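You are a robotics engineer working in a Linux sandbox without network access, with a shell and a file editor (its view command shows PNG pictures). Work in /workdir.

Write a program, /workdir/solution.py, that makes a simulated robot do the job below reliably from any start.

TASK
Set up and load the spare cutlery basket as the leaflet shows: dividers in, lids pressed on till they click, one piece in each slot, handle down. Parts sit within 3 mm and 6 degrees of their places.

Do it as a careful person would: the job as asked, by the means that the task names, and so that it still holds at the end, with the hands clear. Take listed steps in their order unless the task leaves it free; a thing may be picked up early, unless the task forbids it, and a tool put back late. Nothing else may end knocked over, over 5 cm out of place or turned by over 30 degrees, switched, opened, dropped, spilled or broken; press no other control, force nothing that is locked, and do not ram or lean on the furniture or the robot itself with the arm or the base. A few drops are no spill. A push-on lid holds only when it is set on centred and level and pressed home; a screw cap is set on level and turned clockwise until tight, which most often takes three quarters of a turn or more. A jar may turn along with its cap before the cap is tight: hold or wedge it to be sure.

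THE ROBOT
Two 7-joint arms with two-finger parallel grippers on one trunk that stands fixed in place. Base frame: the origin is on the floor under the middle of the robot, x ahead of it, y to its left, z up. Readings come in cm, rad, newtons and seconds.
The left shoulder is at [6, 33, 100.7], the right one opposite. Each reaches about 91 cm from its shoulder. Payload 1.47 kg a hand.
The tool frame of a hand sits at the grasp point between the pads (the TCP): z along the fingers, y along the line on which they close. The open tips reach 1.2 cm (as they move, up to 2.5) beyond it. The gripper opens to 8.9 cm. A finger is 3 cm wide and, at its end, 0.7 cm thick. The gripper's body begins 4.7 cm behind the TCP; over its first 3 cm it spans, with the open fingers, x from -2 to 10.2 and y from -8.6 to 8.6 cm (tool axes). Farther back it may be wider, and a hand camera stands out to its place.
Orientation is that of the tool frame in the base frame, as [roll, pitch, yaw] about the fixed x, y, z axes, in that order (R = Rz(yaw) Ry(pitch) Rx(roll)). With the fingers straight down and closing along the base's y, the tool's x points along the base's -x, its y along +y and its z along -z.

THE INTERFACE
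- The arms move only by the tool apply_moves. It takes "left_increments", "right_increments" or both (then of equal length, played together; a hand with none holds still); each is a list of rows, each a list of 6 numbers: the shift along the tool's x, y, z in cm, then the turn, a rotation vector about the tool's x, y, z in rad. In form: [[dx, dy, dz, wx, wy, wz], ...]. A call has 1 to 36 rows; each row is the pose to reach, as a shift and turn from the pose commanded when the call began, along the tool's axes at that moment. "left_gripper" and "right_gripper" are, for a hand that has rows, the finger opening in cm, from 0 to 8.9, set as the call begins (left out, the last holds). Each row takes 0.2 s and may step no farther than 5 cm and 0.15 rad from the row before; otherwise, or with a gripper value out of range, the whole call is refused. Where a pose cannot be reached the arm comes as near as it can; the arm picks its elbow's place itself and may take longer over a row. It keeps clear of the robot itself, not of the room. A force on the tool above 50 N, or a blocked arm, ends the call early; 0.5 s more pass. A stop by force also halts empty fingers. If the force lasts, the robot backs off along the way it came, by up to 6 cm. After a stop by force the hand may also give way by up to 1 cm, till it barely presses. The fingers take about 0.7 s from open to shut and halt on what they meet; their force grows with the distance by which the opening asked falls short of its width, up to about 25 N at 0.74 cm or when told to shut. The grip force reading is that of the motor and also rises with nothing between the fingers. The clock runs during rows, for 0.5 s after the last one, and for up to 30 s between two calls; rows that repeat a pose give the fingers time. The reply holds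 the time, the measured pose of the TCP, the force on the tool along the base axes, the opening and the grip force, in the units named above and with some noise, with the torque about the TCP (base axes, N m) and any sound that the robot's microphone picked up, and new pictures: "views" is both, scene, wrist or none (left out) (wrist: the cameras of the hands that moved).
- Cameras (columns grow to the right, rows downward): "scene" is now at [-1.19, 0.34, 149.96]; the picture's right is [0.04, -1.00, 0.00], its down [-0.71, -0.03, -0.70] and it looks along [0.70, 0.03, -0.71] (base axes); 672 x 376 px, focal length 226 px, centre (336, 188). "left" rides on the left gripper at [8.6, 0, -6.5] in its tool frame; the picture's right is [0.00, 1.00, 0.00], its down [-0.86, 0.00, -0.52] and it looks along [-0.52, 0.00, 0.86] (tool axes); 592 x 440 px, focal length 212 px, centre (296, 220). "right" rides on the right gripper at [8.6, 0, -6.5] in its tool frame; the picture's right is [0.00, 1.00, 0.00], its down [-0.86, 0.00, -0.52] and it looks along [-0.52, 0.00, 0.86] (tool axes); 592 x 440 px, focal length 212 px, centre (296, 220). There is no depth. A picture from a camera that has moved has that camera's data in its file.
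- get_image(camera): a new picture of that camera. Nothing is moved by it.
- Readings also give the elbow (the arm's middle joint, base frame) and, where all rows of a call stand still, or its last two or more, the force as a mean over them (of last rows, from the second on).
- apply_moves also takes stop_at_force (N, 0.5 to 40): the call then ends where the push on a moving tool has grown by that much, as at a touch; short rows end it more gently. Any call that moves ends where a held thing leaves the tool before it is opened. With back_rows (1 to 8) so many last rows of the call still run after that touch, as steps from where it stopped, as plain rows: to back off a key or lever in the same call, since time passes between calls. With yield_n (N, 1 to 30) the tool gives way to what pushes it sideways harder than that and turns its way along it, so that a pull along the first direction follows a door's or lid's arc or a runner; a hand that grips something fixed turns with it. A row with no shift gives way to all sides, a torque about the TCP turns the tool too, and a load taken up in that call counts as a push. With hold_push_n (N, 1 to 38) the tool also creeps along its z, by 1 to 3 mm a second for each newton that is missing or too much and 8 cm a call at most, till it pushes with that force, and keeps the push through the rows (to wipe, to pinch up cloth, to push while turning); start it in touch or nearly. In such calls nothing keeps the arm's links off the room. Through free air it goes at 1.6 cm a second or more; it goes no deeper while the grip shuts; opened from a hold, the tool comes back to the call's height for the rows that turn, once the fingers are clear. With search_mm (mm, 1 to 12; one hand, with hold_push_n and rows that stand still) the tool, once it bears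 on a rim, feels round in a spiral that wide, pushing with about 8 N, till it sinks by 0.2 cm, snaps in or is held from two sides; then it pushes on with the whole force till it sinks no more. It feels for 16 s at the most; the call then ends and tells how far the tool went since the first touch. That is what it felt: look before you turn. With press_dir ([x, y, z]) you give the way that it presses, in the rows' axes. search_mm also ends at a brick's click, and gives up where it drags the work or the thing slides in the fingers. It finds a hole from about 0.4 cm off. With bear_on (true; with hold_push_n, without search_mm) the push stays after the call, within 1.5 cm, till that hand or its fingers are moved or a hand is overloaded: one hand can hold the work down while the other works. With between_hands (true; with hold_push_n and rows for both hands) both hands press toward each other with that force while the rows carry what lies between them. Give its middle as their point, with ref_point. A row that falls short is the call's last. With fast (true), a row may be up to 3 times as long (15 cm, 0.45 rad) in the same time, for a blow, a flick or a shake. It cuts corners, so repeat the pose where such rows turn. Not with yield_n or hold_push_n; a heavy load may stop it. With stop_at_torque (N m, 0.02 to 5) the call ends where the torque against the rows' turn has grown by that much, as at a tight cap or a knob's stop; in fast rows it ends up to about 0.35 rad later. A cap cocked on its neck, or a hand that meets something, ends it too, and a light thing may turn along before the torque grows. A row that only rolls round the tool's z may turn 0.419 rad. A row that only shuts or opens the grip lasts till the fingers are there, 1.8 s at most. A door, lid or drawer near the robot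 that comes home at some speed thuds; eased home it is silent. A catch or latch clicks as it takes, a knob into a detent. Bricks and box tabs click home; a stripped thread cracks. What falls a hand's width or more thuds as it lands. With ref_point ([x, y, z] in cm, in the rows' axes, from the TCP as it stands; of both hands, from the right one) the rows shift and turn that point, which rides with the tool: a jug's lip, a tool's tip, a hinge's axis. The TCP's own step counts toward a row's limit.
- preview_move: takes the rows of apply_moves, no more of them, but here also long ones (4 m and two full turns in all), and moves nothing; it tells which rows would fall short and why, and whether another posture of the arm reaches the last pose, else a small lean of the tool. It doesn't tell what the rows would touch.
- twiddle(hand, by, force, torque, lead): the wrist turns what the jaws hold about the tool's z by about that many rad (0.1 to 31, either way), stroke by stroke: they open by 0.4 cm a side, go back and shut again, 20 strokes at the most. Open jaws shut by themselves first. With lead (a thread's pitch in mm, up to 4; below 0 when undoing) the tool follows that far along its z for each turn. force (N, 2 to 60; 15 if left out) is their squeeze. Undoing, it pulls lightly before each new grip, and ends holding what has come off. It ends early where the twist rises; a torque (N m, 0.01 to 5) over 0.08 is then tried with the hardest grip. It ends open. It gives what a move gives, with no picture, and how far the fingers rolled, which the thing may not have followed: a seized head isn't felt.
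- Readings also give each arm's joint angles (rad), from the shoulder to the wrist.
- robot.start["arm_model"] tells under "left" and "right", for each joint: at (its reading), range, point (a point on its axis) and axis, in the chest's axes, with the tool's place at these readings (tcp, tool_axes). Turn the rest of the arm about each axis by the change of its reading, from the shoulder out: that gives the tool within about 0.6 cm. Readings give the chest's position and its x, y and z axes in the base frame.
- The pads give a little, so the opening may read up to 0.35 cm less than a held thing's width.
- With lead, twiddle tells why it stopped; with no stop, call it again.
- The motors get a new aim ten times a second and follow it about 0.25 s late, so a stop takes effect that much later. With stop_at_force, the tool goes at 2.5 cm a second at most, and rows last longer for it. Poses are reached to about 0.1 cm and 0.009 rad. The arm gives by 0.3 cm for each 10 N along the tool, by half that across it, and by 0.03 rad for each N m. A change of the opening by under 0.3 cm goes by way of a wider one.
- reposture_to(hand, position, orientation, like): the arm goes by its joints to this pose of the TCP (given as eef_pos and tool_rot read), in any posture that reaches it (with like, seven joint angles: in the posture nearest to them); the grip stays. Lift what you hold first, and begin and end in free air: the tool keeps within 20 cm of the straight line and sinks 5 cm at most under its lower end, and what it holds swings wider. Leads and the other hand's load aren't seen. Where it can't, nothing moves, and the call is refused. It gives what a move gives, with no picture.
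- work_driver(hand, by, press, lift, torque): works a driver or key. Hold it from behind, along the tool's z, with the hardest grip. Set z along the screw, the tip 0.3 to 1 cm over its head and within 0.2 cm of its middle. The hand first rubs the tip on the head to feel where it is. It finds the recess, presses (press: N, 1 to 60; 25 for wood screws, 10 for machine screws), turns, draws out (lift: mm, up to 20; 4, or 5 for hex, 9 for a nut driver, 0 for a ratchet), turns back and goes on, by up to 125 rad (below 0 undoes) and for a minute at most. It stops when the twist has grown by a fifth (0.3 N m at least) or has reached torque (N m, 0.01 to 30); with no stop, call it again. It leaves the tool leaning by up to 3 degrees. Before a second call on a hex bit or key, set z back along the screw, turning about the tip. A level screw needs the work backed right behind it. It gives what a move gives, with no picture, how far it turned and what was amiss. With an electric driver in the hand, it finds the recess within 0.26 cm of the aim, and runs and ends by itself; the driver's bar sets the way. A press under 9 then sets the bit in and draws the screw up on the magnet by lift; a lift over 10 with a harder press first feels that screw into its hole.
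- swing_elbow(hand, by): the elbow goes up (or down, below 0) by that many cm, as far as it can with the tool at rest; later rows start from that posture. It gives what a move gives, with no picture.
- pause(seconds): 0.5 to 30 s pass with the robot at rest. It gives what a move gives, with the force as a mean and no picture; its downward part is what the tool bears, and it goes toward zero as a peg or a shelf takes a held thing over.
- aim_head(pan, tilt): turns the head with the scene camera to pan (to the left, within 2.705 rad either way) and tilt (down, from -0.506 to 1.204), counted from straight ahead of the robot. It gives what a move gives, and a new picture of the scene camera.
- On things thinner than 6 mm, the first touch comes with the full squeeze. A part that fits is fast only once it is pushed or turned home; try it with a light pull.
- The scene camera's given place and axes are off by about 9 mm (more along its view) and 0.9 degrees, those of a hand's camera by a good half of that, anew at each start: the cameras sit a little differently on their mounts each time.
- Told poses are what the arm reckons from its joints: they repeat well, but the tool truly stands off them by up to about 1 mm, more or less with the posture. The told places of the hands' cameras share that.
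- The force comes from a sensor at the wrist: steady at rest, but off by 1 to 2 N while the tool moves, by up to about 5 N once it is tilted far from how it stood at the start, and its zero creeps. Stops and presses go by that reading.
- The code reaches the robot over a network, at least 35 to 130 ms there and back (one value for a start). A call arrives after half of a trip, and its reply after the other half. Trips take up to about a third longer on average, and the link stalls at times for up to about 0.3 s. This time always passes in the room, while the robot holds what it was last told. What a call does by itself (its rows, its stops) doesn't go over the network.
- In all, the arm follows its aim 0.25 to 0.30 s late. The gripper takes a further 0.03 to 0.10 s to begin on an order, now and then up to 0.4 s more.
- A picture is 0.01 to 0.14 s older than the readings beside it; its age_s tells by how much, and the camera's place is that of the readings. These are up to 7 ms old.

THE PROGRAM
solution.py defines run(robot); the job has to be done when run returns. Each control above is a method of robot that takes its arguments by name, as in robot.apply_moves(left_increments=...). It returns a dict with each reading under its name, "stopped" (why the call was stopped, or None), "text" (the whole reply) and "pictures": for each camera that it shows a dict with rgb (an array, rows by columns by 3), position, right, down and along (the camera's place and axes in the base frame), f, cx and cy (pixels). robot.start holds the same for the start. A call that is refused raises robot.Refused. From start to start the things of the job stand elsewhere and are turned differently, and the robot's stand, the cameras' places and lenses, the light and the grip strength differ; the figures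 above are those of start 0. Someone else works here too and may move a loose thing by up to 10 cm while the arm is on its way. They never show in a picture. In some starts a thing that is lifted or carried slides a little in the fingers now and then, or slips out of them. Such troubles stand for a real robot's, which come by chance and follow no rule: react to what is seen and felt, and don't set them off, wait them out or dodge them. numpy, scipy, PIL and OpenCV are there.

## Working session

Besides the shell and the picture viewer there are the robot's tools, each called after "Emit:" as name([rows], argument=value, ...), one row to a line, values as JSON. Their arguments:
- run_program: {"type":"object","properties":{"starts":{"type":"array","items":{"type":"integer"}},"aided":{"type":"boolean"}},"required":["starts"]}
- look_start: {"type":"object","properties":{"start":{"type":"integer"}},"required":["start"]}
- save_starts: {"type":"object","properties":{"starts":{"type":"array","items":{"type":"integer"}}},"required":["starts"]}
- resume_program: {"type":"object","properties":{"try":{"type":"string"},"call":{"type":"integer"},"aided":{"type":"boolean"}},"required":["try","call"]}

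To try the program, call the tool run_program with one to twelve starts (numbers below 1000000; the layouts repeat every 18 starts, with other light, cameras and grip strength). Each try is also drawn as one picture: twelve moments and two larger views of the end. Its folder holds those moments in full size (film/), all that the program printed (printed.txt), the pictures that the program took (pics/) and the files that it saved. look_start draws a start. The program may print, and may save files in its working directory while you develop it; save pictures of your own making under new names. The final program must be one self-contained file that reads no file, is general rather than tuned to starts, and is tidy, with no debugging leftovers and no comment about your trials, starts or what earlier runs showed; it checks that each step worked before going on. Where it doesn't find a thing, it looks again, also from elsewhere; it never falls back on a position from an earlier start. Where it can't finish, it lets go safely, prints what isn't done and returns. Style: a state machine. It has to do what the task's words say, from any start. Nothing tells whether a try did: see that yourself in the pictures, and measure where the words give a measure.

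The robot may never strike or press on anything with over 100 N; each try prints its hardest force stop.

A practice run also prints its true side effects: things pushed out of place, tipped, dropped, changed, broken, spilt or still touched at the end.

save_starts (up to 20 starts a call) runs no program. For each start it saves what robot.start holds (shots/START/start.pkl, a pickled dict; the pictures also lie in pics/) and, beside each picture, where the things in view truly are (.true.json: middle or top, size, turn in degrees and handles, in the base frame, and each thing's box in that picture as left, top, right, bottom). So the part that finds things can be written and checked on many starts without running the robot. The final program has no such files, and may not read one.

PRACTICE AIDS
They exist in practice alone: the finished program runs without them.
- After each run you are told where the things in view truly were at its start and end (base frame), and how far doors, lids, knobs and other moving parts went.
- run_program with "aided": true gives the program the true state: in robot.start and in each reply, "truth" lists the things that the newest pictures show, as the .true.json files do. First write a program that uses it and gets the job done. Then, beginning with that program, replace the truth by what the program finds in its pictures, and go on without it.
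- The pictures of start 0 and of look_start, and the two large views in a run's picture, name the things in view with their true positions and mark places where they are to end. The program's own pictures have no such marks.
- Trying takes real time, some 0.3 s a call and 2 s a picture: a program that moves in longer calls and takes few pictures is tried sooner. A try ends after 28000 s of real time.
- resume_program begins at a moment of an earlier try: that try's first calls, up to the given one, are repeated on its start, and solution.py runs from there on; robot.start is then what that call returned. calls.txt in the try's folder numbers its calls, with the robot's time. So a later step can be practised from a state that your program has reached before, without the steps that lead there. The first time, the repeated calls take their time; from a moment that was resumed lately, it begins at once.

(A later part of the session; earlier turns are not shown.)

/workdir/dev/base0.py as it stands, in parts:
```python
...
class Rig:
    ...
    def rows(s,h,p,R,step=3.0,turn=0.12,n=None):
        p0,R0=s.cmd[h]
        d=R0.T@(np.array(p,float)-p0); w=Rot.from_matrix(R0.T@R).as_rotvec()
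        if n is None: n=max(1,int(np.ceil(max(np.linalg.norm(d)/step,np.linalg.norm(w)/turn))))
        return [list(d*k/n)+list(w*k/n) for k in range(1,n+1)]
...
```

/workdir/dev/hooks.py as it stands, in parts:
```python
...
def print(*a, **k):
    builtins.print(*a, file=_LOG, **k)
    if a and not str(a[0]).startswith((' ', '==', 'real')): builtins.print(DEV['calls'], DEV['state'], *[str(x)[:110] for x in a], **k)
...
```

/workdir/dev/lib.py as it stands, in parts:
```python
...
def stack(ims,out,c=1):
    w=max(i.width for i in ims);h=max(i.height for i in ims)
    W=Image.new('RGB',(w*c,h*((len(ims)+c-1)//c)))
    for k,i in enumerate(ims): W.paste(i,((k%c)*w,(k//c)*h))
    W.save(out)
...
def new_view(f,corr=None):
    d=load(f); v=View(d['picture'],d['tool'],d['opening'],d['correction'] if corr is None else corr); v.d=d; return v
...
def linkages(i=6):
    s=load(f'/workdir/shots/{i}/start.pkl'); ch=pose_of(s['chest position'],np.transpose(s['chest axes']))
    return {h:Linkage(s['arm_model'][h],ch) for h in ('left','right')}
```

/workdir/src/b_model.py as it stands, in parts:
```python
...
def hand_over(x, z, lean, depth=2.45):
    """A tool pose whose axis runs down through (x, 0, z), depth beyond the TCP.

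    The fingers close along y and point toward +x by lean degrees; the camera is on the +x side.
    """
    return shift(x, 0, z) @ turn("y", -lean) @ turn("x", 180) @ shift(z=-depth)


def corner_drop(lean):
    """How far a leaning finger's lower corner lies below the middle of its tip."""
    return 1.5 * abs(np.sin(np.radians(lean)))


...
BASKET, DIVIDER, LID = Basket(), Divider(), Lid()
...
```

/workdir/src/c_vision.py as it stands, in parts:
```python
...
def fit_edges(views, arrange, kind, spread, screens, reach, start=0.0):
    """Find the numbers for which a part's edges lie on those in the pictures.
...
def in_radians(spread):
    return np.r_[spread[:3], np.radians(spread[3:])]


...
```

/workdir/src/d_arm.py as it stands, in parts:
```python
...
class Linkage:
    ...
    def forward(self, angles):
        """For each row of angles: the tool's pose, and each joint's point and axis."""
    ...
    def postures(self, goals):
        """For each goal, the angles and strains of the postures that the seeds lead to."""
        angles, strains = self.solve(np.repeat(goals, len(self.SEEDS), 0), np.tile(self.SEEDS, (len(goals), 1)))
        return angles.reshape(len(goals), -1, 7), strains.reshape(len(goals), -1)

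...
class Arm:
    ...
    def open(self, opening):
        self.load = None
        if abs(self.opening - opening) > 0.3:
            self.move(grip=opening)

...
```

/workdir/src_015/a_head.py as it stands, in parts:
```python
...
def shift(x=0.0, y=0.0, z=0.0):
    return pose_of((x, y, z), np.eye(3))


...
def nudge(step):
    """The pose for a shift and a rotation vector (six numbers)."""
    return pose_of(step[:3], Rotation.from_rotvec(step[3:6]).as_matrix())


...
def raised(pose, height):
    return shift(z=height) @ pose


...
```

```bash
cd /workdir && cat > tmp/sing.py <<'E'
import re,glob,numpy as np
n=0;rows=[]
for d in sorted(glob.glob('/workdir/runs/01[3-7]*')):
    fs=glob.glob(d+'/printed.txt')+glob.glob(d+'/**/log.txt',recursive=True)
    L=open(max(fs,key=lambda f:len(open(f).read()))).read().split('\n')
    last={}; tl=0; state=''
    for l in L:
        if l.startswith('=='): state=l[3:].split(' (')[0]
        m=re.match(r'  (\d+) t(\d+) ([lr]) (\w+) (\d*) (\[.*?\]) F (\[.*?\]) w (\S+) q (\[.*?\])(.*)',l)
        if not m: continue
        c,t,h,k,nr,p,F,w,q,rest=m.groups(); p=np.array(eval(p)); q=np.array(eval(q)); t=int(t)
        if k=='app' and h in last and nr:
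            p0,q0=last[h]; n+=1
            extra=t-tl-0.2*int(nr)-0.7
            if (abs(q0[5])<0.25 or abs(q[5])<0.25 or q0[5]*q[5]<0) and int(nr)>1:
                rows.append((d[14:],c,state,h,nr,np.round(p-p0,1).tolist(),q0.tolist(),q.tolist(),round(extra,1),rest[:60]))
        last[h]=(p,q); tl=t
print(n,len(rows))
for r in rows:
    if np.abs(np.array(r[6])-r[7]).max()>1.0 or 'left the' in r[9]: print(*r)
E
python3 tmp/sing.py | cut -c1-260 | head -80
```

```text
6634 850
015_start24 171 pick dinner fork 1 l 3 [0.3, 0.1, -5.9] [-0.0, -0.1, -0.0, 2.7, 0.2, 0.1, -0.2] [-0.2, 0.2, 0.3, 2.5, 1.3, -0.1, -1.2] 0.7 
015_start24 174 pick dinner fork 1 l 5 [-0.1, 0.1, 5.8] [0.1, 0.3, -0.0, 2.3, 2.1, -0.0, -2.0] [0.1, 0.0, -0.0, 2.7, 0.6, -0.0, -0.6] 0.3  stopped in row 5 (left hand): the held thing left the tool;
016_start35 658 hand_over coffee spoon 3 r 9 [-0.0, -0.0, -0.1] [-0.1, 0.5, 0.0, 1.9, 0.0, 0.2, -0.1] [-0.1, 0.5, 0.0, 1.9, 0.0, 0.2, -0.1] 1.5  stopped in row 1 (right hand): the held thing left the tool
017_start42 170 pick dinner fork 1 l 3 [-0.0, -0.1, -5.7] [0.0, -0.1, -0.0, 2.7, 0.2, 0.1, -0.2] [-0.3, 0.1, 0.4, 2.6, 1.3, -0.1, -1.2] 0.7 
017_start42 236 pick dinner fork 3 l 6 [-0.0, -0.0, 6.0] [-0.1, 0.2, 0.0, 2.4, -1.9, -0.0, 1.8] [-0.1, 0.0, 0.1, 2.6, -0.8, 0.0, 0.8] 0.1 
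017_start42 360 pick cake fork 1 r 4 [-0.0, -0.0, -6.1] [-0.0, -0.1, 0.1, 2.7, -0.3, 0.1, 0.4] [0.0, 0.2, -0.1, 2.5, -1.4, -0.1, 1.3] 0.5 
017_start42 363 pick cake fork 1 r 6 [0.0, -0.0, 6.0] [-0.1, 0.3, 0.0, 2.4, -2.0, -0.0, 1.9] [-0.1, 0.0, 0.0, 2.6, -0.8, -0.0, 0.8] 0.1 
017_start42 526 pick coffee spoon 1 r 3 [0.1, -0.1, -5.8] [0.0, -0.1, -0.1, 2.7, 0.2, 0.1, -0.3] [0.0, 0.1, 0.1, 2.5, 1.4, -0.1, -1.3] 0.7 
017_start42 529 pick coffee spoon 1 r 6 [-0.0, 0.0, 6.0] [0.1, 0.3, -0.0, 2.4, 2.0, -0.0, -1.9] [0.1, 0.0, -0.1, 2.6, 0.7, -0.0, -0.6] 0.1 
```

```bash
cd /workdir && cat > tmp/sing2.py <<'E'
import sys; sys.path.insert(0,'dev')
from lib import *
L=linkages()['right']
def sig(q):
    tools,points,axes=L.forward(np.atleast_2d(q))
    e=np.concatenate([np.cross(axes, tools[:, None, :3, 3] - points), 20 * axes], 2)
    return np.linalg.svd(e,compute_uv=False)[:,-1]
for q in ([0,0,0,2.7,0,0,0],[0,.1,0,2.7,0,-.1,0],[0,.2,0,2.7,0,-.2,0],[0,0,0,2.7,0,.2,0],[0,.2,0,2.7,0,0,0],[0,0.2,-.1,2.5,-1.4,-.1,1.3],[0,.3,0,2.4,-1.57,0,1.9],[0,.3,0,2.4,0,0,1.9],[0.4,.1,.1,2.3,0,.8,.5],[1.1,.3,0,1.8,-1,1.1,-1.5],[.5,.7,0,1.9,-1.5,-.8,.6],[0,0,0,2.0,0,1,0],[0,0,1.5,2.0,0,1,0]):
    print(q,sig(np.array(q,float)))
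print(L.points,L.axes,L.rest,L.limits)
for X0 in (43,48):
  for y in (-32.7,-28):
    for lean in (15,20,28,35,40):
        pose=shift(X0+5.5,y,76.2); g=shift(3.8)@hand_over(0,-.95+corner_drop(lean),lean)
        goals=np.array([raised(pose@g,h) for h in range(0,20,2)])
        a,s=L.postures(goals); q=a[np.arange(len(a)),s.argmin(1)]
        print(X0,y,lean,np.round(sig(q),1),np.round(q[:,5],1))
E
python3 tmp/sing2.py
```

```text
[0, 0, 0, 2.7, 0, 0, 0] [1.092]
[0, 0.1, 0, 2.7, 0, -0.1, 0] [0.962]
[0, 0.2, 0, 2.7, 0, -0.2, 0] [2.075]
[0, 0, 0, 2.7, 0, 0.2, 0] [3.087]
[0, 0.2, 0, 2.7, 0, 0, 0] [2.258]
[0, 0.2, -0.1, 2.5, -1.4, -0.1, 1.3] [0.716]
[0, 0.3, 0, 2.4, -1.57, 0, 1.9] [1.526]
[0, 0.3, 0, 2.4, 0, 0, 1.9] [3.]
[0.4, 0.1, 0.1, 2.3, 0, 0.8, 0.5] [9.319]
[1.1, 0.3, 0, 1.8, -1, 1.1, -1.5] [8.826]
[0.5, 0.7, 0, 1.9, -1.5, -0.8, 0.6] [4.399]
[0, 0, 0, 2.0, 0, 1, 0] [9.201]
[0, 0, 1.5, 2.0, 0, 1, 0] [0.79]
[[  5.993 -32.988 100.7  ]
 [  5.993 -32.988 100.7  ]
 [  4.478 -44.798 127.47 ]
 [  8.877 -42.286 128.83 ]
 [ 37.249 -21.695 126.71 ]
 [ 37.249 -21.695 126.71 ]
 [ 43.027 -16.823 116.98 ]] [[ 0.     0.     1.   ]
 [-0.992  0.127  0.   ]
 [-0.052 -0.403  0.914]
 [-0.542  0.779  0.313]
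 [ 0.737  0.621 -0.268]
 [-0.644  0.765  0.   ]
 [-0.003 -0.003 -1.   ]] [ 1.443 -0.419 -0.88   2.133 -0.331  1.304 -2.442] [[-2.934 -1.905 -2.934  0.7   -2.934 -1.538 -2.934]
 [ 2.934  1.939  2.934  3.039  2.934  2.987  2.934]]
43 -32.7 15 [3.3 3.5 4.  4.5 5.2 5.9 6.6 7.2 7.9 8.5] [0.1 0.2 0.3 0.3 0.4 0.5 0.5 0.6 0.7 0.7]
43 -32.7 20 [2.2 2.1 2.5 3.1 3.8 4.6 5.4 6.1 6.8 7.5] [-0.   0.1  0.1  0.2  0.3  0.3  0.4  0.5  0.5  0.6]
43 -32.7 28 [2.5 1.6 0.7 0.7 1.6 2.5 3.5 4.4 5.2 6. ] [-0.3 -0.2 -0.1 -0.   0.   0.1  0.2  0.3  0.3  0.4]
43 -32.7 35 [4.2 3.3 2.4 1.5 0.8 1.  2.1 3.  3.9 4.7] [-0.5 -0.4 -0.4 -0.3 -0.2 -0.1 -0.   0.   0.1  0.2]
43 -32.7 40 [5.3 4.6 3.8 2.9 2.1 1.6 1.  1.6 2.8 3.9] [-0.7 -0.6 -0.5 -0.5 -0.4 -0.3 -0.2 -0.1 -0.   0.1]
43 -28 15 [3.4 3.6 4.1 4.6 5.2 5.9 6.6 7.2 7.9 8.5] [0.2 0.2 0.3 0.3 0.4 0.5 0.5 0.6 0.7 0.7]
43 -28 20 [2.4 2.3 2.6 3.2 3.9 4.6 5.4 6.1 6.8 7.5] [0.  0.1 0.1 0.2 0.3 0.3 0.4 0.5 0.5 0.6]
43 -28 28 [2.5 1.6 1.1 1.2 1.7 2.6 3.5 4.4 5.2 6. ] [-0.3 -0.2 -0.1 -0.   0.1  0.1  0.2  0.3  0.3  0.4]
43 -28 35 [4.  3.1 2.2 1.3 0.5 1.  1.8 2.9 3.8 4.7] [-0.5 -0.4 -0.4 -0.3 -0.2 -0.1 -0.   0.1  0.1  0.2]
43 -28 40 [5.2 4.4 3.6 2.8 2.  1.3 0.5 1.5 2.5 3.6] [-0.7 -0.6 -0.5 -0.5 -0.4 -0.3 -0.2 -0.1  0.   0.1]
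48 -32.7 15 [4.6 4.7 4.9 5.3 5.7 6.2 6.7 7.2 7.7 8.2] [0.2 0.3 0.3 0.4 0.4 0.5 0.6 0.6 0.7 0.7]
48 -32.7 20 [3.5 3.4 3.5 3.8 4.2 4.7 5.3 5.9 6.5 7.1] [0.1 0.1 0.2 0.2 0.3 0.4 0.4 0.5 0.5 0.6]
48 -32.7 28 [3.  2.4 1.9 1.7 1.9 2.4 3.1 3.8 4.5 5.2] [-0.2 -0.1 -0.1 -0.   0.1  0.1  0.2  0.3  0.3  0.4]
48 -32.7 35 [4.  3.3 2.5 1.7 0.8 0.4 1.1 1.9 2.7 3.5] [-0.4 -0.4 -0.3 -0.2 -0.2 -0.1 -0.   0.   0.1  0.2]
48 -32.7 40 [5.1 4.4 3.7 2.9 2.  1.2 0.5 0.8 1.6 2.4] [-0.6 -0.5 -0.5 -0.4 -0.3 -0.3 -0.2 -0.1 -0.   0. ]
48 -28 15 [4.7 4.8 5.  5.3 5.8 6.2 6.7 7.2 7.7 8.3] [0.2 0.3 0.3 0.4 0.4 0.5 0.6 0.6 0.7 0.7]
48 -28 20 [3.6 3.5 3.6 3.9 4.3 4.8 5.4 5.9 6.5 7.1] [0.1 0.1 0.2 0.2 0.3 0.4 0.4 0.5 0.5 0.6]
48 -28 28 [3.  2.5 2.1 1.8 2.1 2.6 3.2 3.8 4.5 5.2] [-0.2 -0.1 -0.1  0.   0.1  0.1  0.2  0.3  0.3  0.4]
48 -28 35 [3.9 3.2 2.4 1.6 1.1 1.2 1.4 2.  2.8 3.5] [-0.4 -0.4 -0.3 -0.2 -0.1 -0.   0.   0.1  0.1  0.2]
48 -28 40 [5.  4.3 3.5 2.7 1.9 1.  0.3 1.  1.6 2.4] [-0.6 -0.5 -0.5 -0.4 -0.3 -0.3 -0.2 -0.1 -0.   0. ]
```

```bash
cd /workdir && grep -n -B12 -A3 "leant" runs/017_start41/log.txt | cut -c1-200 | grep -v "  T \|fit " | head -50; grep -h calibration runs/017*/log.txt | cut -c1-170
```

```text
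416-  216 t431 l app 3 [64.72, -0.22, 87.14] F [1.1, 0.1, -0.7] w 2.6 q [0.6, 0.6, -0.1, 1.6, -0.2, 0.7, 0.7]
417-  217 t435 l app 21 [64.8, -0.28, 86.36] F [0.8, 0.3, 0.2] w 2.56 q [0.6, 0.6, -0.1, 1.6, -0.2, 0.6, 0.7] heard: snap stopped in row 18 (left hand): the force on the tool changed by as much as was
418-  218 t436 l app 4 [59.98, -0.27, 91.56] F [1.2, -0.3, -0.8] w 2.56 q [0.7, 0.4, -0.1, 1.8, -0.3, 0.7, 0.8]
419-  look v0219_press_lid_l.pkl
423-== choose lid 4 (call 219, cpu 56, real 616)
424-     plan right [ 45.12 -39.41  74.29  -4.52  -1.92 148.72] (0, 0, False)
425-== pick lid 4 (call 219, cpu 57, real 616)
426-  220 t439 r app 1 [34.92, -44.25, 105.29] F [0.5, 0.2, 0.3] w 4.41 q [-0.4, -0.7, -0.1, 2.4, 0.2, 1.3, -1.2]
427-  221 t442 l rep  [34.87, 44.3, 105.32] F [0.8, 0.0, -0.8] w 2.56 q [-0.4, -0.7, -0.1, 2.4, 0.2, 1.3, -1.2]
428:  222 t444 r rep  [50.79, -43.47, 86.66] F [0.0, 0.5, -0.4] w 4.41 q [-1.2, 0.6, 1.1, 1.8, -0.4, 1.4, -2.5] the right forearm leant on something, up to 22 N stopped (right hand): the arm was block
429-lid 4: the right arm was stopped: stopped (right hand): the arm was blocked (forearm on something outside); the commanded pose is now the measured one
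430-== recover lid 4 (call 222, cpu 57, real 623)
431:  223 t446 r app 1 [50.77, -43.38, 86.59] F [0.1, 0.4, -0.2] w 5.61 q [-1.2, 0.6, 1.1, 1.8, -0.4, 1.4, -2.5] the right forearm leant on something, up to 15 N
432:  224 t447 r app 5 [50.77, -43.41, 94.33] F [-0.1, 0.4, -0.9] w 5.61 q [-1.2, 0.5, 1.1, 1.7, -0.3, 1.5, -2.6] the right forearm leant on something, up to 13 N
433-== find_basket lid 4 (call 224, cpu 57, real 625)
434-  225 t448 l app 1 [34.95, 44.24, 105.32] F [0.8, 0.2, -0.7] w 0.0 q [-0.4, -0.7, -0.1, 2.4, 0.2, 1.3, -1.2]
435-  226 t451 r rep  [34.92, -44.21, 105.26] F [0.6, 0.5, 0.1] w 5.56 q [-0.4, -0.7, -0.1, 2.4, 0.2, 1.3, -1.2]
--
460-     loose cake fork [ 53.43 -13.74  76.2    0.    -0.     0.22]
461-     loose cake fork [ 53.47 -18.07  76.19   0.     0.    -0.16]
462-     loose cake fork [ 53.5  -22.54  76.2   -0.    -0.    -0.18]
463-     loose coffee spoon [ 53.4  -27.09  76.2   -0.    -0.    -0.04]
464-     loose coffee spoon [ 53.42 -31.56  76.2    0.01  -0.     0.48]
465-     loose coffee spoon [ 53.49 -36.    76.2    0.    -0.     0.21]
466-     loose lid [ 45.1  -39.41  74.26  -4.36  -2.02 148.69]
467-== choose lid 4 (call 240, cpu 63, real 670)
468-     plan right [ 45.1  -39.41  74.26  -4.36  -2.02 148.69] (0, 0, False)
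469-== pick lid 4 (call 240, cpu 63, real 670)
470-  241 t489 r app 1 [34.92, -44.24, 105.31] F [0.5, 0.1, 0.2] w 4.37 q [-0.4, -0.7, -0.1, 2.4, 0.2, 1.3, -1.2]
471-  242 t490 l rep  [34.94, 44.23, 105.28] F [0.4, 0.0, -1.0] w 0.0 q [-0.4, -0.7, -0.1, 2.4, 0.2, 1.3, -1.2]
472:  243 t493 r rep  [50.85, -43.35, 86.64] F [-0.2, 0.2, -0.5] w 4.37 q [-1.2, 0.6, 1.1, 1.8, -0.4, 1.4, -2.6] the right forearm leant on something, up to 20 N stopped (right hand): the arm was bloc
473-lid 4: the right arm was stopped: stopped (right hand): the arm was blocked (forearm on something outside); the commanded pose is now the measured one
474-== recover lid 4 (call 243, cpu 64, real 676)
475:  244 t494 r app 1 [50.78, -43.42, 86.64] F [-0.2, 0.4, -0.1] w 5.56 q [-1.2, 0.6, 1.1, 1.8, -0.4, 1.4, -2.5] the right forearm leant on something, up to 20 N
476:  245 t496 r app 5 [50.74, -43.57, 94.28] F [-0.1, 0.8, -0.3] w 5.56 q [-1.2, 0.5, 1.1, 1.7, -0.3, 1.5, -2.6] the right forearm leant on something, up to 18 N
477-== find_basket lid 4 (call 245, cpu 64, real 678)
478-  246 t498 r rep  [34.85, -44.26, 105.29] F [0.8, -0.1, -0.1] w 5.56 q [-0.4, -0.7, -0.1, 2.4, 0.2, 1.3, -1.2]
479-  247 t502 l rep  [46.18, 2.64, 104.78] F [1.5, -0.3, -1.1] w 0.0 q [0.6, -0.2, 0.1, 2.2, -0.5, 0.8, 1.0]
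--
504-     loose cake fork [ 53.45 -13.78  76.2    0.    -0.     0.49]
505-     loose cake fork [ 53.49 -18.11  76.19   0.     0.    -0.09]
506-     loose cake fork [ 53.49 -22.57  76.2   -0.     0.     0.02]
507-     loose coffee spoon [ 53.41 -27.1   76.2   -0.    -0.    -0.2 ]
508-     loose coffee spoon [ 53.42 -31.58  76.2    0.01  -0.     0.42]
509-     loose coffee spoon [ 53.45 -36.01  76.2    0.    -0.     0.16]
510-     loose lid [ 45.12 -39.42  74.31  -4.32  -2.11 148.71]
511-== choose lid 4 (call 260, cpu 71, real 724)
512-     plan right [ 45.12 -39.42  74.31  -4.32  -2.11 148.71] (0, 0, False)
513-== pick lid 4 (call 260, cpu 71, real 725)
514-  261 t539 r app 1 [34.94, -44.25, 105.29] F [0.8, 0.3, 0.1] w 4.43 q [-0.4, -0.7, -0.1, 2.4, 0.2, 1.3, -1.2]
     calibration [-0.08 -0.1   0.43 -0.61 -0.09  0.13] basket [79.1  -7.35 74.8  -0.    0.    0.08] share 0.73 4
     calibration [-0.36  0.26  0.92 -0.42 -0.21 -0.3 ] basket [79.06 -7.32 74.8  -0.    0.   -0.22] share 0.88 3
     calibration [-0.33 -0.23  0.88  0.11 -0.49  0.27] basket [69.11 -2.36 74.8   0.    0.   -0.07] share 0.92 4
     calibration [ 0.09  0.28  0.01  0.12  0.58 -0.04] basket [69.14 -2.49 74.8  -0.    0.   -0.14] share 0.94 4
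     calibration [ 0.01  0.3  -0.67 -0.31 -0.91 -0.27] basket [64.16  2.58 74.8   0.    0.   -0.22] share 0.88 4
     calibration [-0.01 -0.67  0.6  -0.38  0.43  0.48] basket [64.12  2.66 74.8  -0.    0.    0.09] share 0.93 4
     calibration [ 0.3  -0.01 -0.57 -0.22  0.18  0.35] basket [ 64.15 -12.28  74.8    0.     0.    -0.15] share 0.81 4
     calibration [ 0.12  0.47  0.31 -1.83 -0.49 -1.98] basket [ 63.47 -12.3   74.8   -0.     0.     1.63] share 0.49 4
     calibration [-0.81  0.17  0.98 -0.52 -0.06 -0.08] basket [ 64.04 -13.34  74.81   0.    -0.    -0.34] share 0.38 4
     calibration [ 0.15  0.46  0.32 -1.92 -0.59 -1.9 ] basket [ 63.45 -12.31  74.8   -0.     0.     1.53] share 0.53 4
     calibration [-0.11  0.12 -0.12  0.35 -0.12  0.15] basket [79.17 -7.34 74.8  -0.    0.    0.08] share 0.92 4
     calibration [ 0.28  0.14 -0.44  0.28 -0.04  0.15] basket [79.01 -7.28 74.8   0.    0.   -0.1 ] share 0.96 3
     calibration [ 0.14  0.26 -0.1   0.23 -0.02 -0.23] basket [64.1   2.58 74.8   0.    0.   -0.  ] share 0.80 4
     calibration [ 0.49  0.06 -0.14  0.11 -0.38 -0.53] basket [64.06  2.74 74.8  -0.    0.    0.12] share 0.96 4
     calibration [-0.36  0.09  0.94 -0.07 -0.58 -0.16] basket [59.23 -7.47 74.79  0.    0.   -0.17] share 0.89 4
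     calibration [-0.09 -0.17 -0.36  0.1   0.62  0.1 ] basket [58.94 -7.31 74.8  -0.    0.   -0.02] share 0.93 4
     calibration [-0.02 -0.06 -0.42 -0.01 -0.41 -0.24] basket [69.02 -7.22 74.8   0.    0.   -0.02] share 0.82 4
     calibration [-0.76  0.3   0.83 -2.25  1.33 -0.2 ] basket [69.12 -8.   74.79 -0.   -0.    0.24] share 0.34 4
     calibration [-0.76  0.33  0.82 -2.18  1.29  0.01] basket [69.07 -8.01 74.79 -0.   -0.    0.06] share 0.34 4
     calibration [ 0.26  0.69 -2.02 -0.43  0.55  0.16] basket [69.07 -7.38 74.8   0.    0.   -0.12] share 0.90 4
     calibration [-0.04  0.37 -0.35 -0.19 -0.1  -0.61] basket [ 64.07 -17.35  74.8    0.     0.    -0.06] share 0.93 4
     calibration [ 0.5  -0.33 -0.72 -0.54  0.14  0.21] basket [ 64.04 -17.4   74.8   -0.     0.     0.06] share 0.93 4
     calibration [ 0.49 -0.02 -0.93  0.42  0.26 -0.6 ] basket [74.03 -2.31 74.8  -0.    0.   -0.12] share 0.86 4
     calibration [ 0.04  0.23 -0.14  0.57  0.41  0.5 ] basket [74.21 -2.41 74.8  -0.    0.   -0.08] share 0.92 4
     calibration [-0.22 -0.03  0.03 -0.43 -0.59  0.15] basket [ 64.09 -12.34  74.8   -0.     0.     0.11] share 0.89 4
     calibration [ 0.32 -0.32  0.22  0.09  0.23  0.35] basket [ 64.01 -12.57  74.8   -0.     0.    -0.07] share 0.95 4
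     calibration [-0.47  0.14  0.32  0.18  0.04 -0.63] basket [ 64.2  -12.37  74.81   0.     0.    -0.3 ] share 0.87 4
     calibration [-0.28  0.29  0.09 -0.1   0.08  0.23] basket [ 64.29 -12.4   74.8   -0.     0.    -0.09] share 0.89 4
```

```bash
cd /workdir && export OMP_NUM_THREADS=1 && cat > tmp/cal.py <<'E'
import sys; sys.path.insert(0,'dev')
from lib import *
def cal(views,basket,z,order):
    views=[views[i] for i in order if i<len(views)]
    def arrange(view, numbers):
        astray = shift(*numbers[12:].reshape(-1, 3)[views.index(view)])
        return astray @ view.told @ nudge(numbers), basket @ nudge(numbers[6:])
    spread = np.r_[in_radians((0.7, 0.7, 1.2, 1, 1, 1)), in_radians((0.7, 0.7, 0.02, 0.01, 0.01, 1)), np.full(3 * len(views), 0.07)]
    numbers, shares = np.zeros(len(spread)), [0.0]; numbers[2]=z
    for count in range(1, len(views) + 1):
        numbers, shares = fit_edges(views[:count], arrange, BASKET, spread, (), 18.0 if count == 1 else 10.0, numbers)
    return nudge(numbers), min(shares)
def one(d):
    fs=sorted(glob.glob(d+'/v*_calibrate_*.pkl')); groups=[]; last=-99; side=''
    for f in fs:
        n=int(os.path.basename(f)[1:5]); 
        if n-last>4 or f[-5]!=side: groups.append([])
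        groups[-1].append(f); last=n; side=f[-5]
    out=''
    for g in groups:
        views=[new_view(f) for f in g]; b=views[0].d['basket']; out+=f'{d[5:]} {g[0][-5]} {len(g)}: '
        for z,order in ((0,(0,1,2,3)),(-1.5,(0,1,2,3)),(1.5,(0,1,2,3)),(0,(1,0,2,3)),(0,(2,0,1,3)),(0,(3,0,1,2))):
            t=time.time(); c,s=cal(views,b,z,order); out+=f'{s:.2f}({c[2,3]:+.2f}) '
        out+=f'{time.time()-t:.1f}s\n'
    print(out,end='',flush=True)
from multiprocessing import Pool
with Pool(2) as P: P.map(one,sorted(glob.glob('runs/01[5-7]*')),1)
E
python3 tmp/cal.py
```

```text
015_start21 r 4: 0.89(+0.10) 0.89(+0.10) 0.89(+0.10) 0.88(+0.10) 0.88(+0.10) 0.88(+0.10) 1.6s
015_start21 l 4: 0.84(-0.25) 0.85(-0.25) 0.84(-0.25) 0.84(-0.25) 0.85(-0.25) 0.85(-0.25) 1.8s
015_start20 r 4: 0.80(+0.37) 0.79(+0.37) 0.80(+0.37) 0.79(+0.37) 0.80(+0.37) 0.80(+0.37) 1.7s
015_start20 l 4: 0.91(+0.87) 0.91(+0.87) 0.91(+0.87) 0.91(+0.87) 0.91(+0.87) 0.91(+0.87) 1.5s
015_start22 r 4: 0.86(+0.28) 0.85(+0.28) 0.85(+0.28) 0.86(+0.28) 0.85(+0.28) 0.85(+0.28) 1.6s
015_start22 l 3: 0.92(-1.27) 0.92(-1.27) 0.27(+1.91) 0.92(-1.27) 0.92(-1.27) 0.92(-1.27) 0.9s
015_start24 r 4: 0.90(+0.09) 0.90(+0.09) 0.90(+0.09) 0.90(+0.09) 0.90(+0.09) 0.90(+0.09) 1.3s
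015_start24 l 4: 0.94(+0.05) 0.94(+0.05) 0.94(+0.05) 0.94(+0.05) 0.94(+0.05) 0.94(+0.05) 2.2s
016_start25 r 4: 0.79(+0.95) 0.80(+0.95) 0.79(+0.95) 0.80(+0.95) 0.80(+0.95) 0.79(+0.95) 2.1s
016_start25 l 4: 0.92(-1.17) 0.92(-1.17) 0.32(+1.63) 0.92(-1.17) 0.67(-1.16) 0.92(-1.17) 1.7s
016_start26 r 4: 0.88(+0.13) 0.89(+0.13) 0.89(+0.13) 0.89(+0.13) 0.89(+0.13) 0.89(+0.13) 1.8s
016_start26 l 4: 0.89(-0.41) 0.89(-0.41) 0.31(+2.33) 0.89(-0.41) 0.89(-0.41) 0.89(-0.41) 1.3s
016_start27 r 4: 0.87(-0.50) 0.86(-0.50) 0.45(+1.64) 0.86(-0.50) 0.86(-0.50) 0.85(-0.50) 1.5s
016_start27 l 4: 0.96(-0.07) 0.96(-0.07) 0.95(-0.07) 0.96(-0.07) 0.96(-0.07) 0.96(-0.07) 1.2s
016_start28 r 4: 0.91(+0.17) 0.91(+0.17) 0.91(+0.17) 0.91(+0.17) 0.91(+0.17) 0.91(+0.17) 1.2s
016_start28 l 4: 0.90(-0.10) 0.90(-0.10) 0.90(-0.10) 0.90(-0.10) 0.90(-0.10) 0.90(-0.10) 1.3s
016_start29 r 4: 0.91(+0.83) 0.91(+0.83) 0.91(+0.83) 0.91(+0.83) 0.90(+0.83) 0.91(+0.83) 1.4s
016_start29 l 4: 0.92(+1.19) 0.92(+1.19) 0.92(+1.19) 0.93(+1.19) 0.93(+1.19) 0.92(+1.19) 1.4s
016_start30 r 4: 0.83(+0.28) 0.83(+0.28) 0.81(+0.28) 0.86(+0.28) 0.83(+0.28) 0.82(+0.28) 1.3s
016_start30 l 4: 0.87(-0.21) 0.86(-0.21) 0.53(+2.43) 0.87(-0.21) 0.87(-0.21) 0.87(-0.21) 1.6s
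016_start35 r 4: 0.93(-0.19) 0.93(-0.19) 0.94(-0.19) 0.93(-0.19) 0.93(-0.19) 0.93(-0.19) 2.1s
016_start35 l 4: 0.96(-0.38) 0.96(-0.38) 0.42(+2.28) 0.96(-0.38) 0.96(-0.38) 0.96(-0.38) 1.3s
017_start36 r 4: 0.73(+0.43) 0.74(+0.43) 0.73(+0.43) 0.73(+0.43) 0.74(+0.43) 0.73(+0.43) 1.4s
017_start36 l 3: 0.88(+0.92) 0.88(+0.92) 0.88(+0.92) 0.88(+0.92) 0.88(+0.92) 0.88(+0.92) 0.8s
017_start37 r 4: 0.92(+0.88) 0.92(+0.88) 0.92(+0.88) 0.92(+0.88) 0.92(+0.88) 0.92(+0.88) 2.3s
017_start37 l 4: 0.94(+0.01) 0.94(+0.01) 0.94(+0.01) 0.94(+0.01) 0.94(+0.01) 0.94(+0.01) 1.3s
016_start31 r 4: 0.85(-0.09) 0.85(-0.09) 0.85(-0.09) 0.86(-0.09) 0.88(-0.09) 0.85(-0.09) 1.4s
016_start31 l 4: 0.94(-0.17) 0.94(-0.17) 0.95(-0.17) 0.95(-0.17) 0.94(-0.17) 0.95(-0.17) 1.5s
016_start31 l 4: 0.93(-0.16) 0.93(-0.16) 0.93(-0.16) 0.93(-0.16) 0.93(-0.16) 0.93(-0.16) 1.3s
016_start31 l 4: 0.94(-0.17) 0.94(-0.17) 0.94(-0.17) 0.94(-0.17) 0.95(-0.17) 0.94(-0.17) 1.2s
016_start31 l 4: 0.92(-0.16) 0.92(-0.16) 0.92(-0.16) 0.92(-0.16) 0.93(-0.16) 0.93(-0.16) 1.3s
016_start31 l 4: 0.94(-0.17) 0.94(-0.17) 0.94(-0.17) 0.94(-0.17) 0.94(-0.17) 0.94(-0.17) 1.3s
016_start31 l 4: 0.93(-0.17) 0.94(-0.17) 0.93(-0.17) 0.93(-0.17) 0.93(-0.17) 0.93(-0.17) 1.3s
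016_start31 l 4: 0.92(-0.17) 0.92(-0.17) 0.92(-0.17) 0.92(-0.17) 0.92(-0.17) 0.92(-0.17) 1.5s
017_start38 r 4: 0.88(-0.67) 0.88(-0.67) 0.88(-0.67) 0.88(-0.67) 0.88(-0.67) 0.88(-0.67) 1.4s
017_start38 l 4: 0.93(+0.60) 0.93(+0.60) 0.93(+0.60) 0.93(+0.60) 0.93(+0.60) 0.93(+0.60) 1.9s
017_start40 r 4: 0.92(-0.12) 0.92(-0.12) 0.92(-0.12) 0.91(-0.12) 0.91(-0.12) 0.91(-0.12) 1.6s
017_start40 l 3: 0.96(-0.44) 0.96(-0.44) 0.48(+2.43) 0.96(-0.44) 0.96(-0.44) 0.96(-0.44) 0.7s
017_start41 r 4: 0.80(-0.10) 0.80(-0.10) 0.81(-0.10) 0.81(-0.10) 0.81(-0.10) 0.80(-0.10) 1.8s
017_start41 l 4: 0.96(-0.14) 0.96(-0.14) 0.96(-0.14) 0.96(-0.14) 0.96(-0.14) 0.96(-0.14) 1.2s
017_start39 r 4: 0.81(-0.57) 0.82(-0.57) 0.84(-0.57) 0.80(-0.57) 0.84(-0.57) 0.79(-0.58) 2.5s
017_start39 l 4: 0.49(+0.31) 0.91(-2.29) 0.44(+0.78) 0.91(-2.29) 0.93(-2.29) 0.91(-2.29) 1.4s
017_start39 l 4: 0.38(+0.98) 0.91(-2.30) 0.40(+0.75) 0.91(-2.30) 0.85(-2.29) 0.33(-0.26) 2.1s
017_start39 l 4: 0.53(+0.32) 0.89(-2.31) 0.53(+0.33) 0.89(-2.31) 0.88(-2.29) 0.89(-2.31) 1.8s
017_start42 r 4: 0.89(+0.94) 0.70(+0.85) 0.90(+0.94) 0.90(+0.94) 0.89(+0.94) 0.89(+0.94) 1.3s
017_start42 l 4: 0.93(-0.36) 0.93(-0.36) 0.40(+2.17) 0.93(-0.36) 0.93(-0.36) 0.93(-0.36) 1.3s
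017_start44 r 4: 0.93(-0.35) 0.92(-0.35) 0.33(+3.11) 0.93(-0.35) 0.93(-0.35) 0.93(-0.35) 1.9s
017_start44 l 4: 0.93(-0.72) 0.93(-0.72) 0.94(-0.72) 0.93(-0.72) 0.93(-0.72) 0.93(-0.72) 1.7s
017_start43 r 4: 0.82(-0.42) 0.82(-0.42) 0.82(-0.42) 0.82(-0.42) 0.82(-0.42) 0.81(-0.42) 1.4s
017_start43 l 4: 0.34(+0.83) 0.92(-2.03) 0.40(+0.81) 0.92(-2.03) 0.63(-2.01) 0.30(+0.73) 2.0s
017_start43 l 4: 0.34(+0.82) 0.90(-2.03) 0.36(+0.40) 0.90(-2.03) 0.62(-1.97) 0.26(+0.72) 2.6s
017_start43 l 4: 0.90(-2.02) 0.91(-2.03) 0.38(+0.85) 0.90(-2.03) 0.36(-1.80) 0.31(+0.46) 2.4s
017_start45 r 4: 0.86(-0.93) 0.87(-0.92) 0.42(+1.72) 0.86(-0.93) 0.87(-0.93) 0.86(-0.92) 1.7s
017_start45 l 4: 0.92(-0.14) 0.92(-0.14) 0.44(+2.31) 0.92(-0.14) 0.92(-0.14) 0.92(-0.14) 1.3s
017_start46 r 4: 0.89(+0.03) 0.90(+0.03) 0.90(+0.03) 0.90(+0.03) 0.90(+0.03) 0.89(+0.03) 1.3s
017_start46 l 4: 0.95(+0.22) 0.95(+0.22) 0.95(+0.22) 0.95(+0.22) 0.95(+0.22) 0.95(+0.22) 1.2s
017_start47 r 4: 0.87(+0.32) 0.86(+0.32) 0.86(+0.32) 0.87(+0.32) 0.85(+0.32) 0.85(+0.32) 1.3s
017_start47 l 4: 0.89(+0.09) 0.90(+0.09) 0.90(+0.08) 0.89(+0.08) 0.89(+0.09) 0.89(+0.08) 1.4s
```

```bash
cd /workdir && export OMP_NUM_THREADS=1; for d in 017_start36 017_start44 016_start35; do ls runs/$d | grep "^v.*search" | head -9 | tr '\n' ' '; echo; done; grep -n "slipped\|did not get\|met some" runs/017_start36/log.txt runs/017_start44/log.txt runs/016_start35/*.txt | head
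```

```text
v0025_search_l.pkl v0028_search_r.pkl v0030_search_r.pkl v0047_search_r.pkl v0049_search_r.pkl v0052_search_l.pkl v0102_search_r.pkl v0104_search_r.pkl v0107_search_l.pkl 
v0027_search_l.pkl v0030_search_r.pkl v0032_search_r.pkl v0052_search_r.pkl v0054_search_r.pkl v0057_search_l.pkl v0074_search_r.pkl v0076_search_r.pkl v0079_search_l.pkl 
v0025_search_l.pkl v0027_search_l.pkl v0030_search_r.pkl v0442_search_r.pkl v0445_search_l.pkl v0447_search_l.pkl v0672_search_r.pkl v0675_search_l.pkl v0677_search_l.pkl 
runs/017_start36/log.txt:74:divider 1: the part slipped out of the fingers
runs/017_start36/log.txt:203:divider 3: the part slipped out of the fingers
runs/017_start44/log.txt:84:divider 1: the part slipped out of the fingers
runs/017_start44/log.txt:142:divider 1: the fingers did not get hold of the divider
runs/017_start44/log.txt:200:divider 1: the fingers did not get hold of the divider
runs/017_start44/log.txt:258:divider 1: the fingers did not get hold of the divider
runs/017_start44/log.txt:316:divider 1: the fingers did not get hold of the divider
runs/017_start44/log.txt:374:divider 1: the fingers did not get hold of the divider
runs/017_start44/log.txt:432:divider 1: the fingers did not get hold of the divider
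runs/016_start35/printed.txt:144:divider 3: the part slipped out of the fingers
```

```bash
cd /workdir && export OMP_NUM_THREADS=1; ls runs/016_start35 | grep "^v0[01].*" | tr '\n' ' ' | cut -c1-1500; cat > tmp/ev.py <<'E'
import sys; sys.path.insert(0,'dev')
from lib import *
ims=[]
for f in sys.argv[1:]:
    v=new_view(f); r,g,b=cv2.split(v.rgb); e=np.log((b+8)/(r+8))
    ims+=[Image.fromarray(v.d['picture']['rgb']), Image.fromarray(np.clip((e+0.9)*230,0,255).astype(np.uint8)).convert('RGB')]
    print(f,np.percentile(e,(5,25,50,75,95)))
stack(ims,'tmp/a.png',2)
E
python3 tmp/ev.py runs/017_start36/v0104_search_r.pkl runs/017_start44/v0054_search_r.pkl
```

```text
v0004_find_basket_r.pkl v0006_calibrate_r.pkl v0008_calibrate_r.pkl v0010_calibrate_r.pkl v0012_calibrate_r.pkl v0016_calibrate_l.pkl v0019_calibrate_l.pkl v0021_calibrate_l.pkl v0023_calibrate_l.pkl v0025_search_l.pkl v0027_search_l.pkl v0030_search_r.pkl v0034_pick_l.pkl v0040_insert_divider_l.pkl v0042_insert_divider_l.pkl v0048_insert_divider_l.pkl v0050_pick_l.pkl v0056_insert_divider_l.pkl v0058_insert_divider_l.pkl v0064_insert_divider_l.pkl v0068_pick_r.pkl v0078_find_basket_l.pkl v0084_inspect_r.pkl v0090_pick_l.pkl v0097_set_lid_l.pkl v0102_press_lid_l.pkl v0107_press_lid_l.pkl v0111_pick_l.pkl v0119_set_lid_l.pkl v0124_press_lid_l.pkl v0129_press_lid_l.pkl v0133_pick_l.pkl v0140_set_lid_l.pkl v0145_press_lid_l.pkl v0150_press_lid_l.pkl v0156_pick_r.pkl v0162_set_lid_r.pkl v0167_press_lid_r.pkl v0172_press_lid_r.pkl v0175_pick_l.pkl v0191_pick_r.pkl v0199_hand_over_r.pkl 
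runs/017_start36/v0104_search_r.pkl [-0.652 -0.451 -0.216  0.039  0.172]
runs/017_start44/v0054_search_r.pkl [-0.691 -0.469 -0.196  0.024  0.195]
```

View /workdir/tmp/a.png

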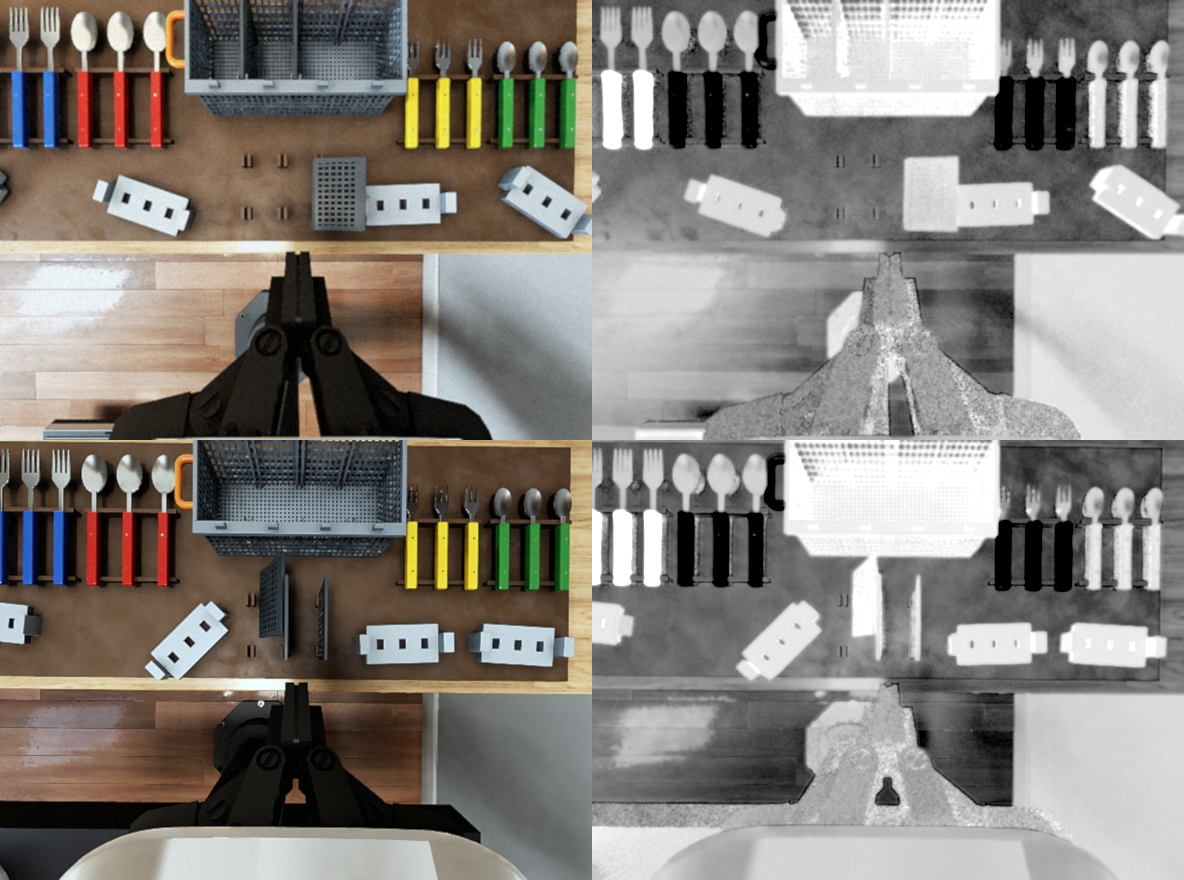

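```bash
cd /workdir && export OMP_NUM_THREADS=1; cat dev/slips.py | head -20; python3 dev/slips.py '01[4-7]' | cut -c1-220
```

```text
import sys,re,glob
for d in sorted(glob.glob(f'/workdir/runs/{sys.argv[1]}*')):
    L=open(max(glob.glob(d+'/printed.txt')+glob.glob(d+'/log.txt'),key=lambda f:len(open(f).read()))).read().split('\n')
    w={'l':0,'r':0}; tc={}; state=''; n=0
    for l in L:
        if l.startswith('=='): state=l[3:].split(' (')[0]
        m=re.match(r'  (\d+) t(\d+) (\w) (\w+) (\d*) ?\[([^]]*)\].* w ([\d.]+)',l)
        if m:
            h=m.group(3); x=float(m.group(7)); p=[float(v) for v in m.group(6).split(',')]
            if m.group(5)=='1' and 0.2<x<w[h]-0.5: tc[h]=(int(m.group(2)),p,int(m.group(1))); n+=1
            w[h]=x; last=(h,int(m.group(2)),p,int(m.group(1)))
        if 'slipped out' in l and not l.startswith(' '):
            h,t,p,c=last; t0,p0,c0=tc[h]
            print(d[14:],state,'call',c,'calls since grip',c-c0,'s',t-t0,'moved',[round(a-b,1) for a,b in zip(p,p0)],'grip no',n)
015_start21 set_lid lid 2 call 108 calls since grip 2 s 4 moved [-0.1, 0.1, 11.1] grip no 5
015_start22 insert_piece dinner fork 1 call 195 calls since grip 4 s 8 moved [0.0, 0.0, 10.1] grip no 10
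015_start24 pick dinner fork 1 call 174 calls since grip 1 s 2 moved [-0.1, 0.1, 5.8] grip no 8
016_start26 pick lid 3 call 152 calls since grip 1 s 2 moved [-0.0, 0.0, 6.0] grip no 6
016_start35 pick divider 3 call 72 calls since grip 1 s 2 moved [-0.1, 0.1, 6.0] grip no 3
016_start35 hand_over coffee spoon 3 call 658 calls since grip 2 s 6 moved [-0.0, -0.1, 5.9] grip no 42
016_start35 hand_over coffee spoon 3 call 686 calls since grip 2 s 7 moved [-7.8, 0.1, 21.2] grip no 43
017_start36 pick divider 1 call 37 calls since grip 1 s 2 moved [-0.0, -0.0, 6.0] grip no 1
017_start36 pick divider 3 call 92 calls since grip 1 s 2 moved [0.1, -0.1, 6.0] grip no 4
017_start41 set_lid lid 2 call 129 calls since grip 2 s 3 moved [-0.1, -0.1, 5.8] grip no 5
017_start41 pick lid 3 call 181 calls since grip 1 s 2 moved [-0.1, 0.1, 6.0] grip no 7
017_start42 hand_over cake fork 2 call 401 calls since grip 2 s 6 moved [-0.9, 9.2, 4.4] grip no 24
017_start44 insert_divider divider 1 call 42 calls since grip 4 s 5 moved [15.4, -1.1, 9.9] grip no 1
017_start45 pick divider 1 call 37 calls since grip 1 s 2 moved [0.1, -0.1, 6.0] grip no 1
017_start46 set_lid lid 2 call 111 calls since grip 3 s 7 moved [8.3, -6.7, 15.8] grip no 5
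017_start46 pick dinner fork 1 call 222 calls since grip 1 s 2 moved [0.0, -0.0, 6.1] grip no 9
017_start46 insert_piece coffee spoon 2 call 778 calls since grip 5 s 9 moved [-5.8, -4.4, 6.7] grip no 33
017_start47 hand_over coffee spoon 1 call 514 calls since grip 2 s 4 moved [-0.2, 13.5, 6.6] grip no 29
```

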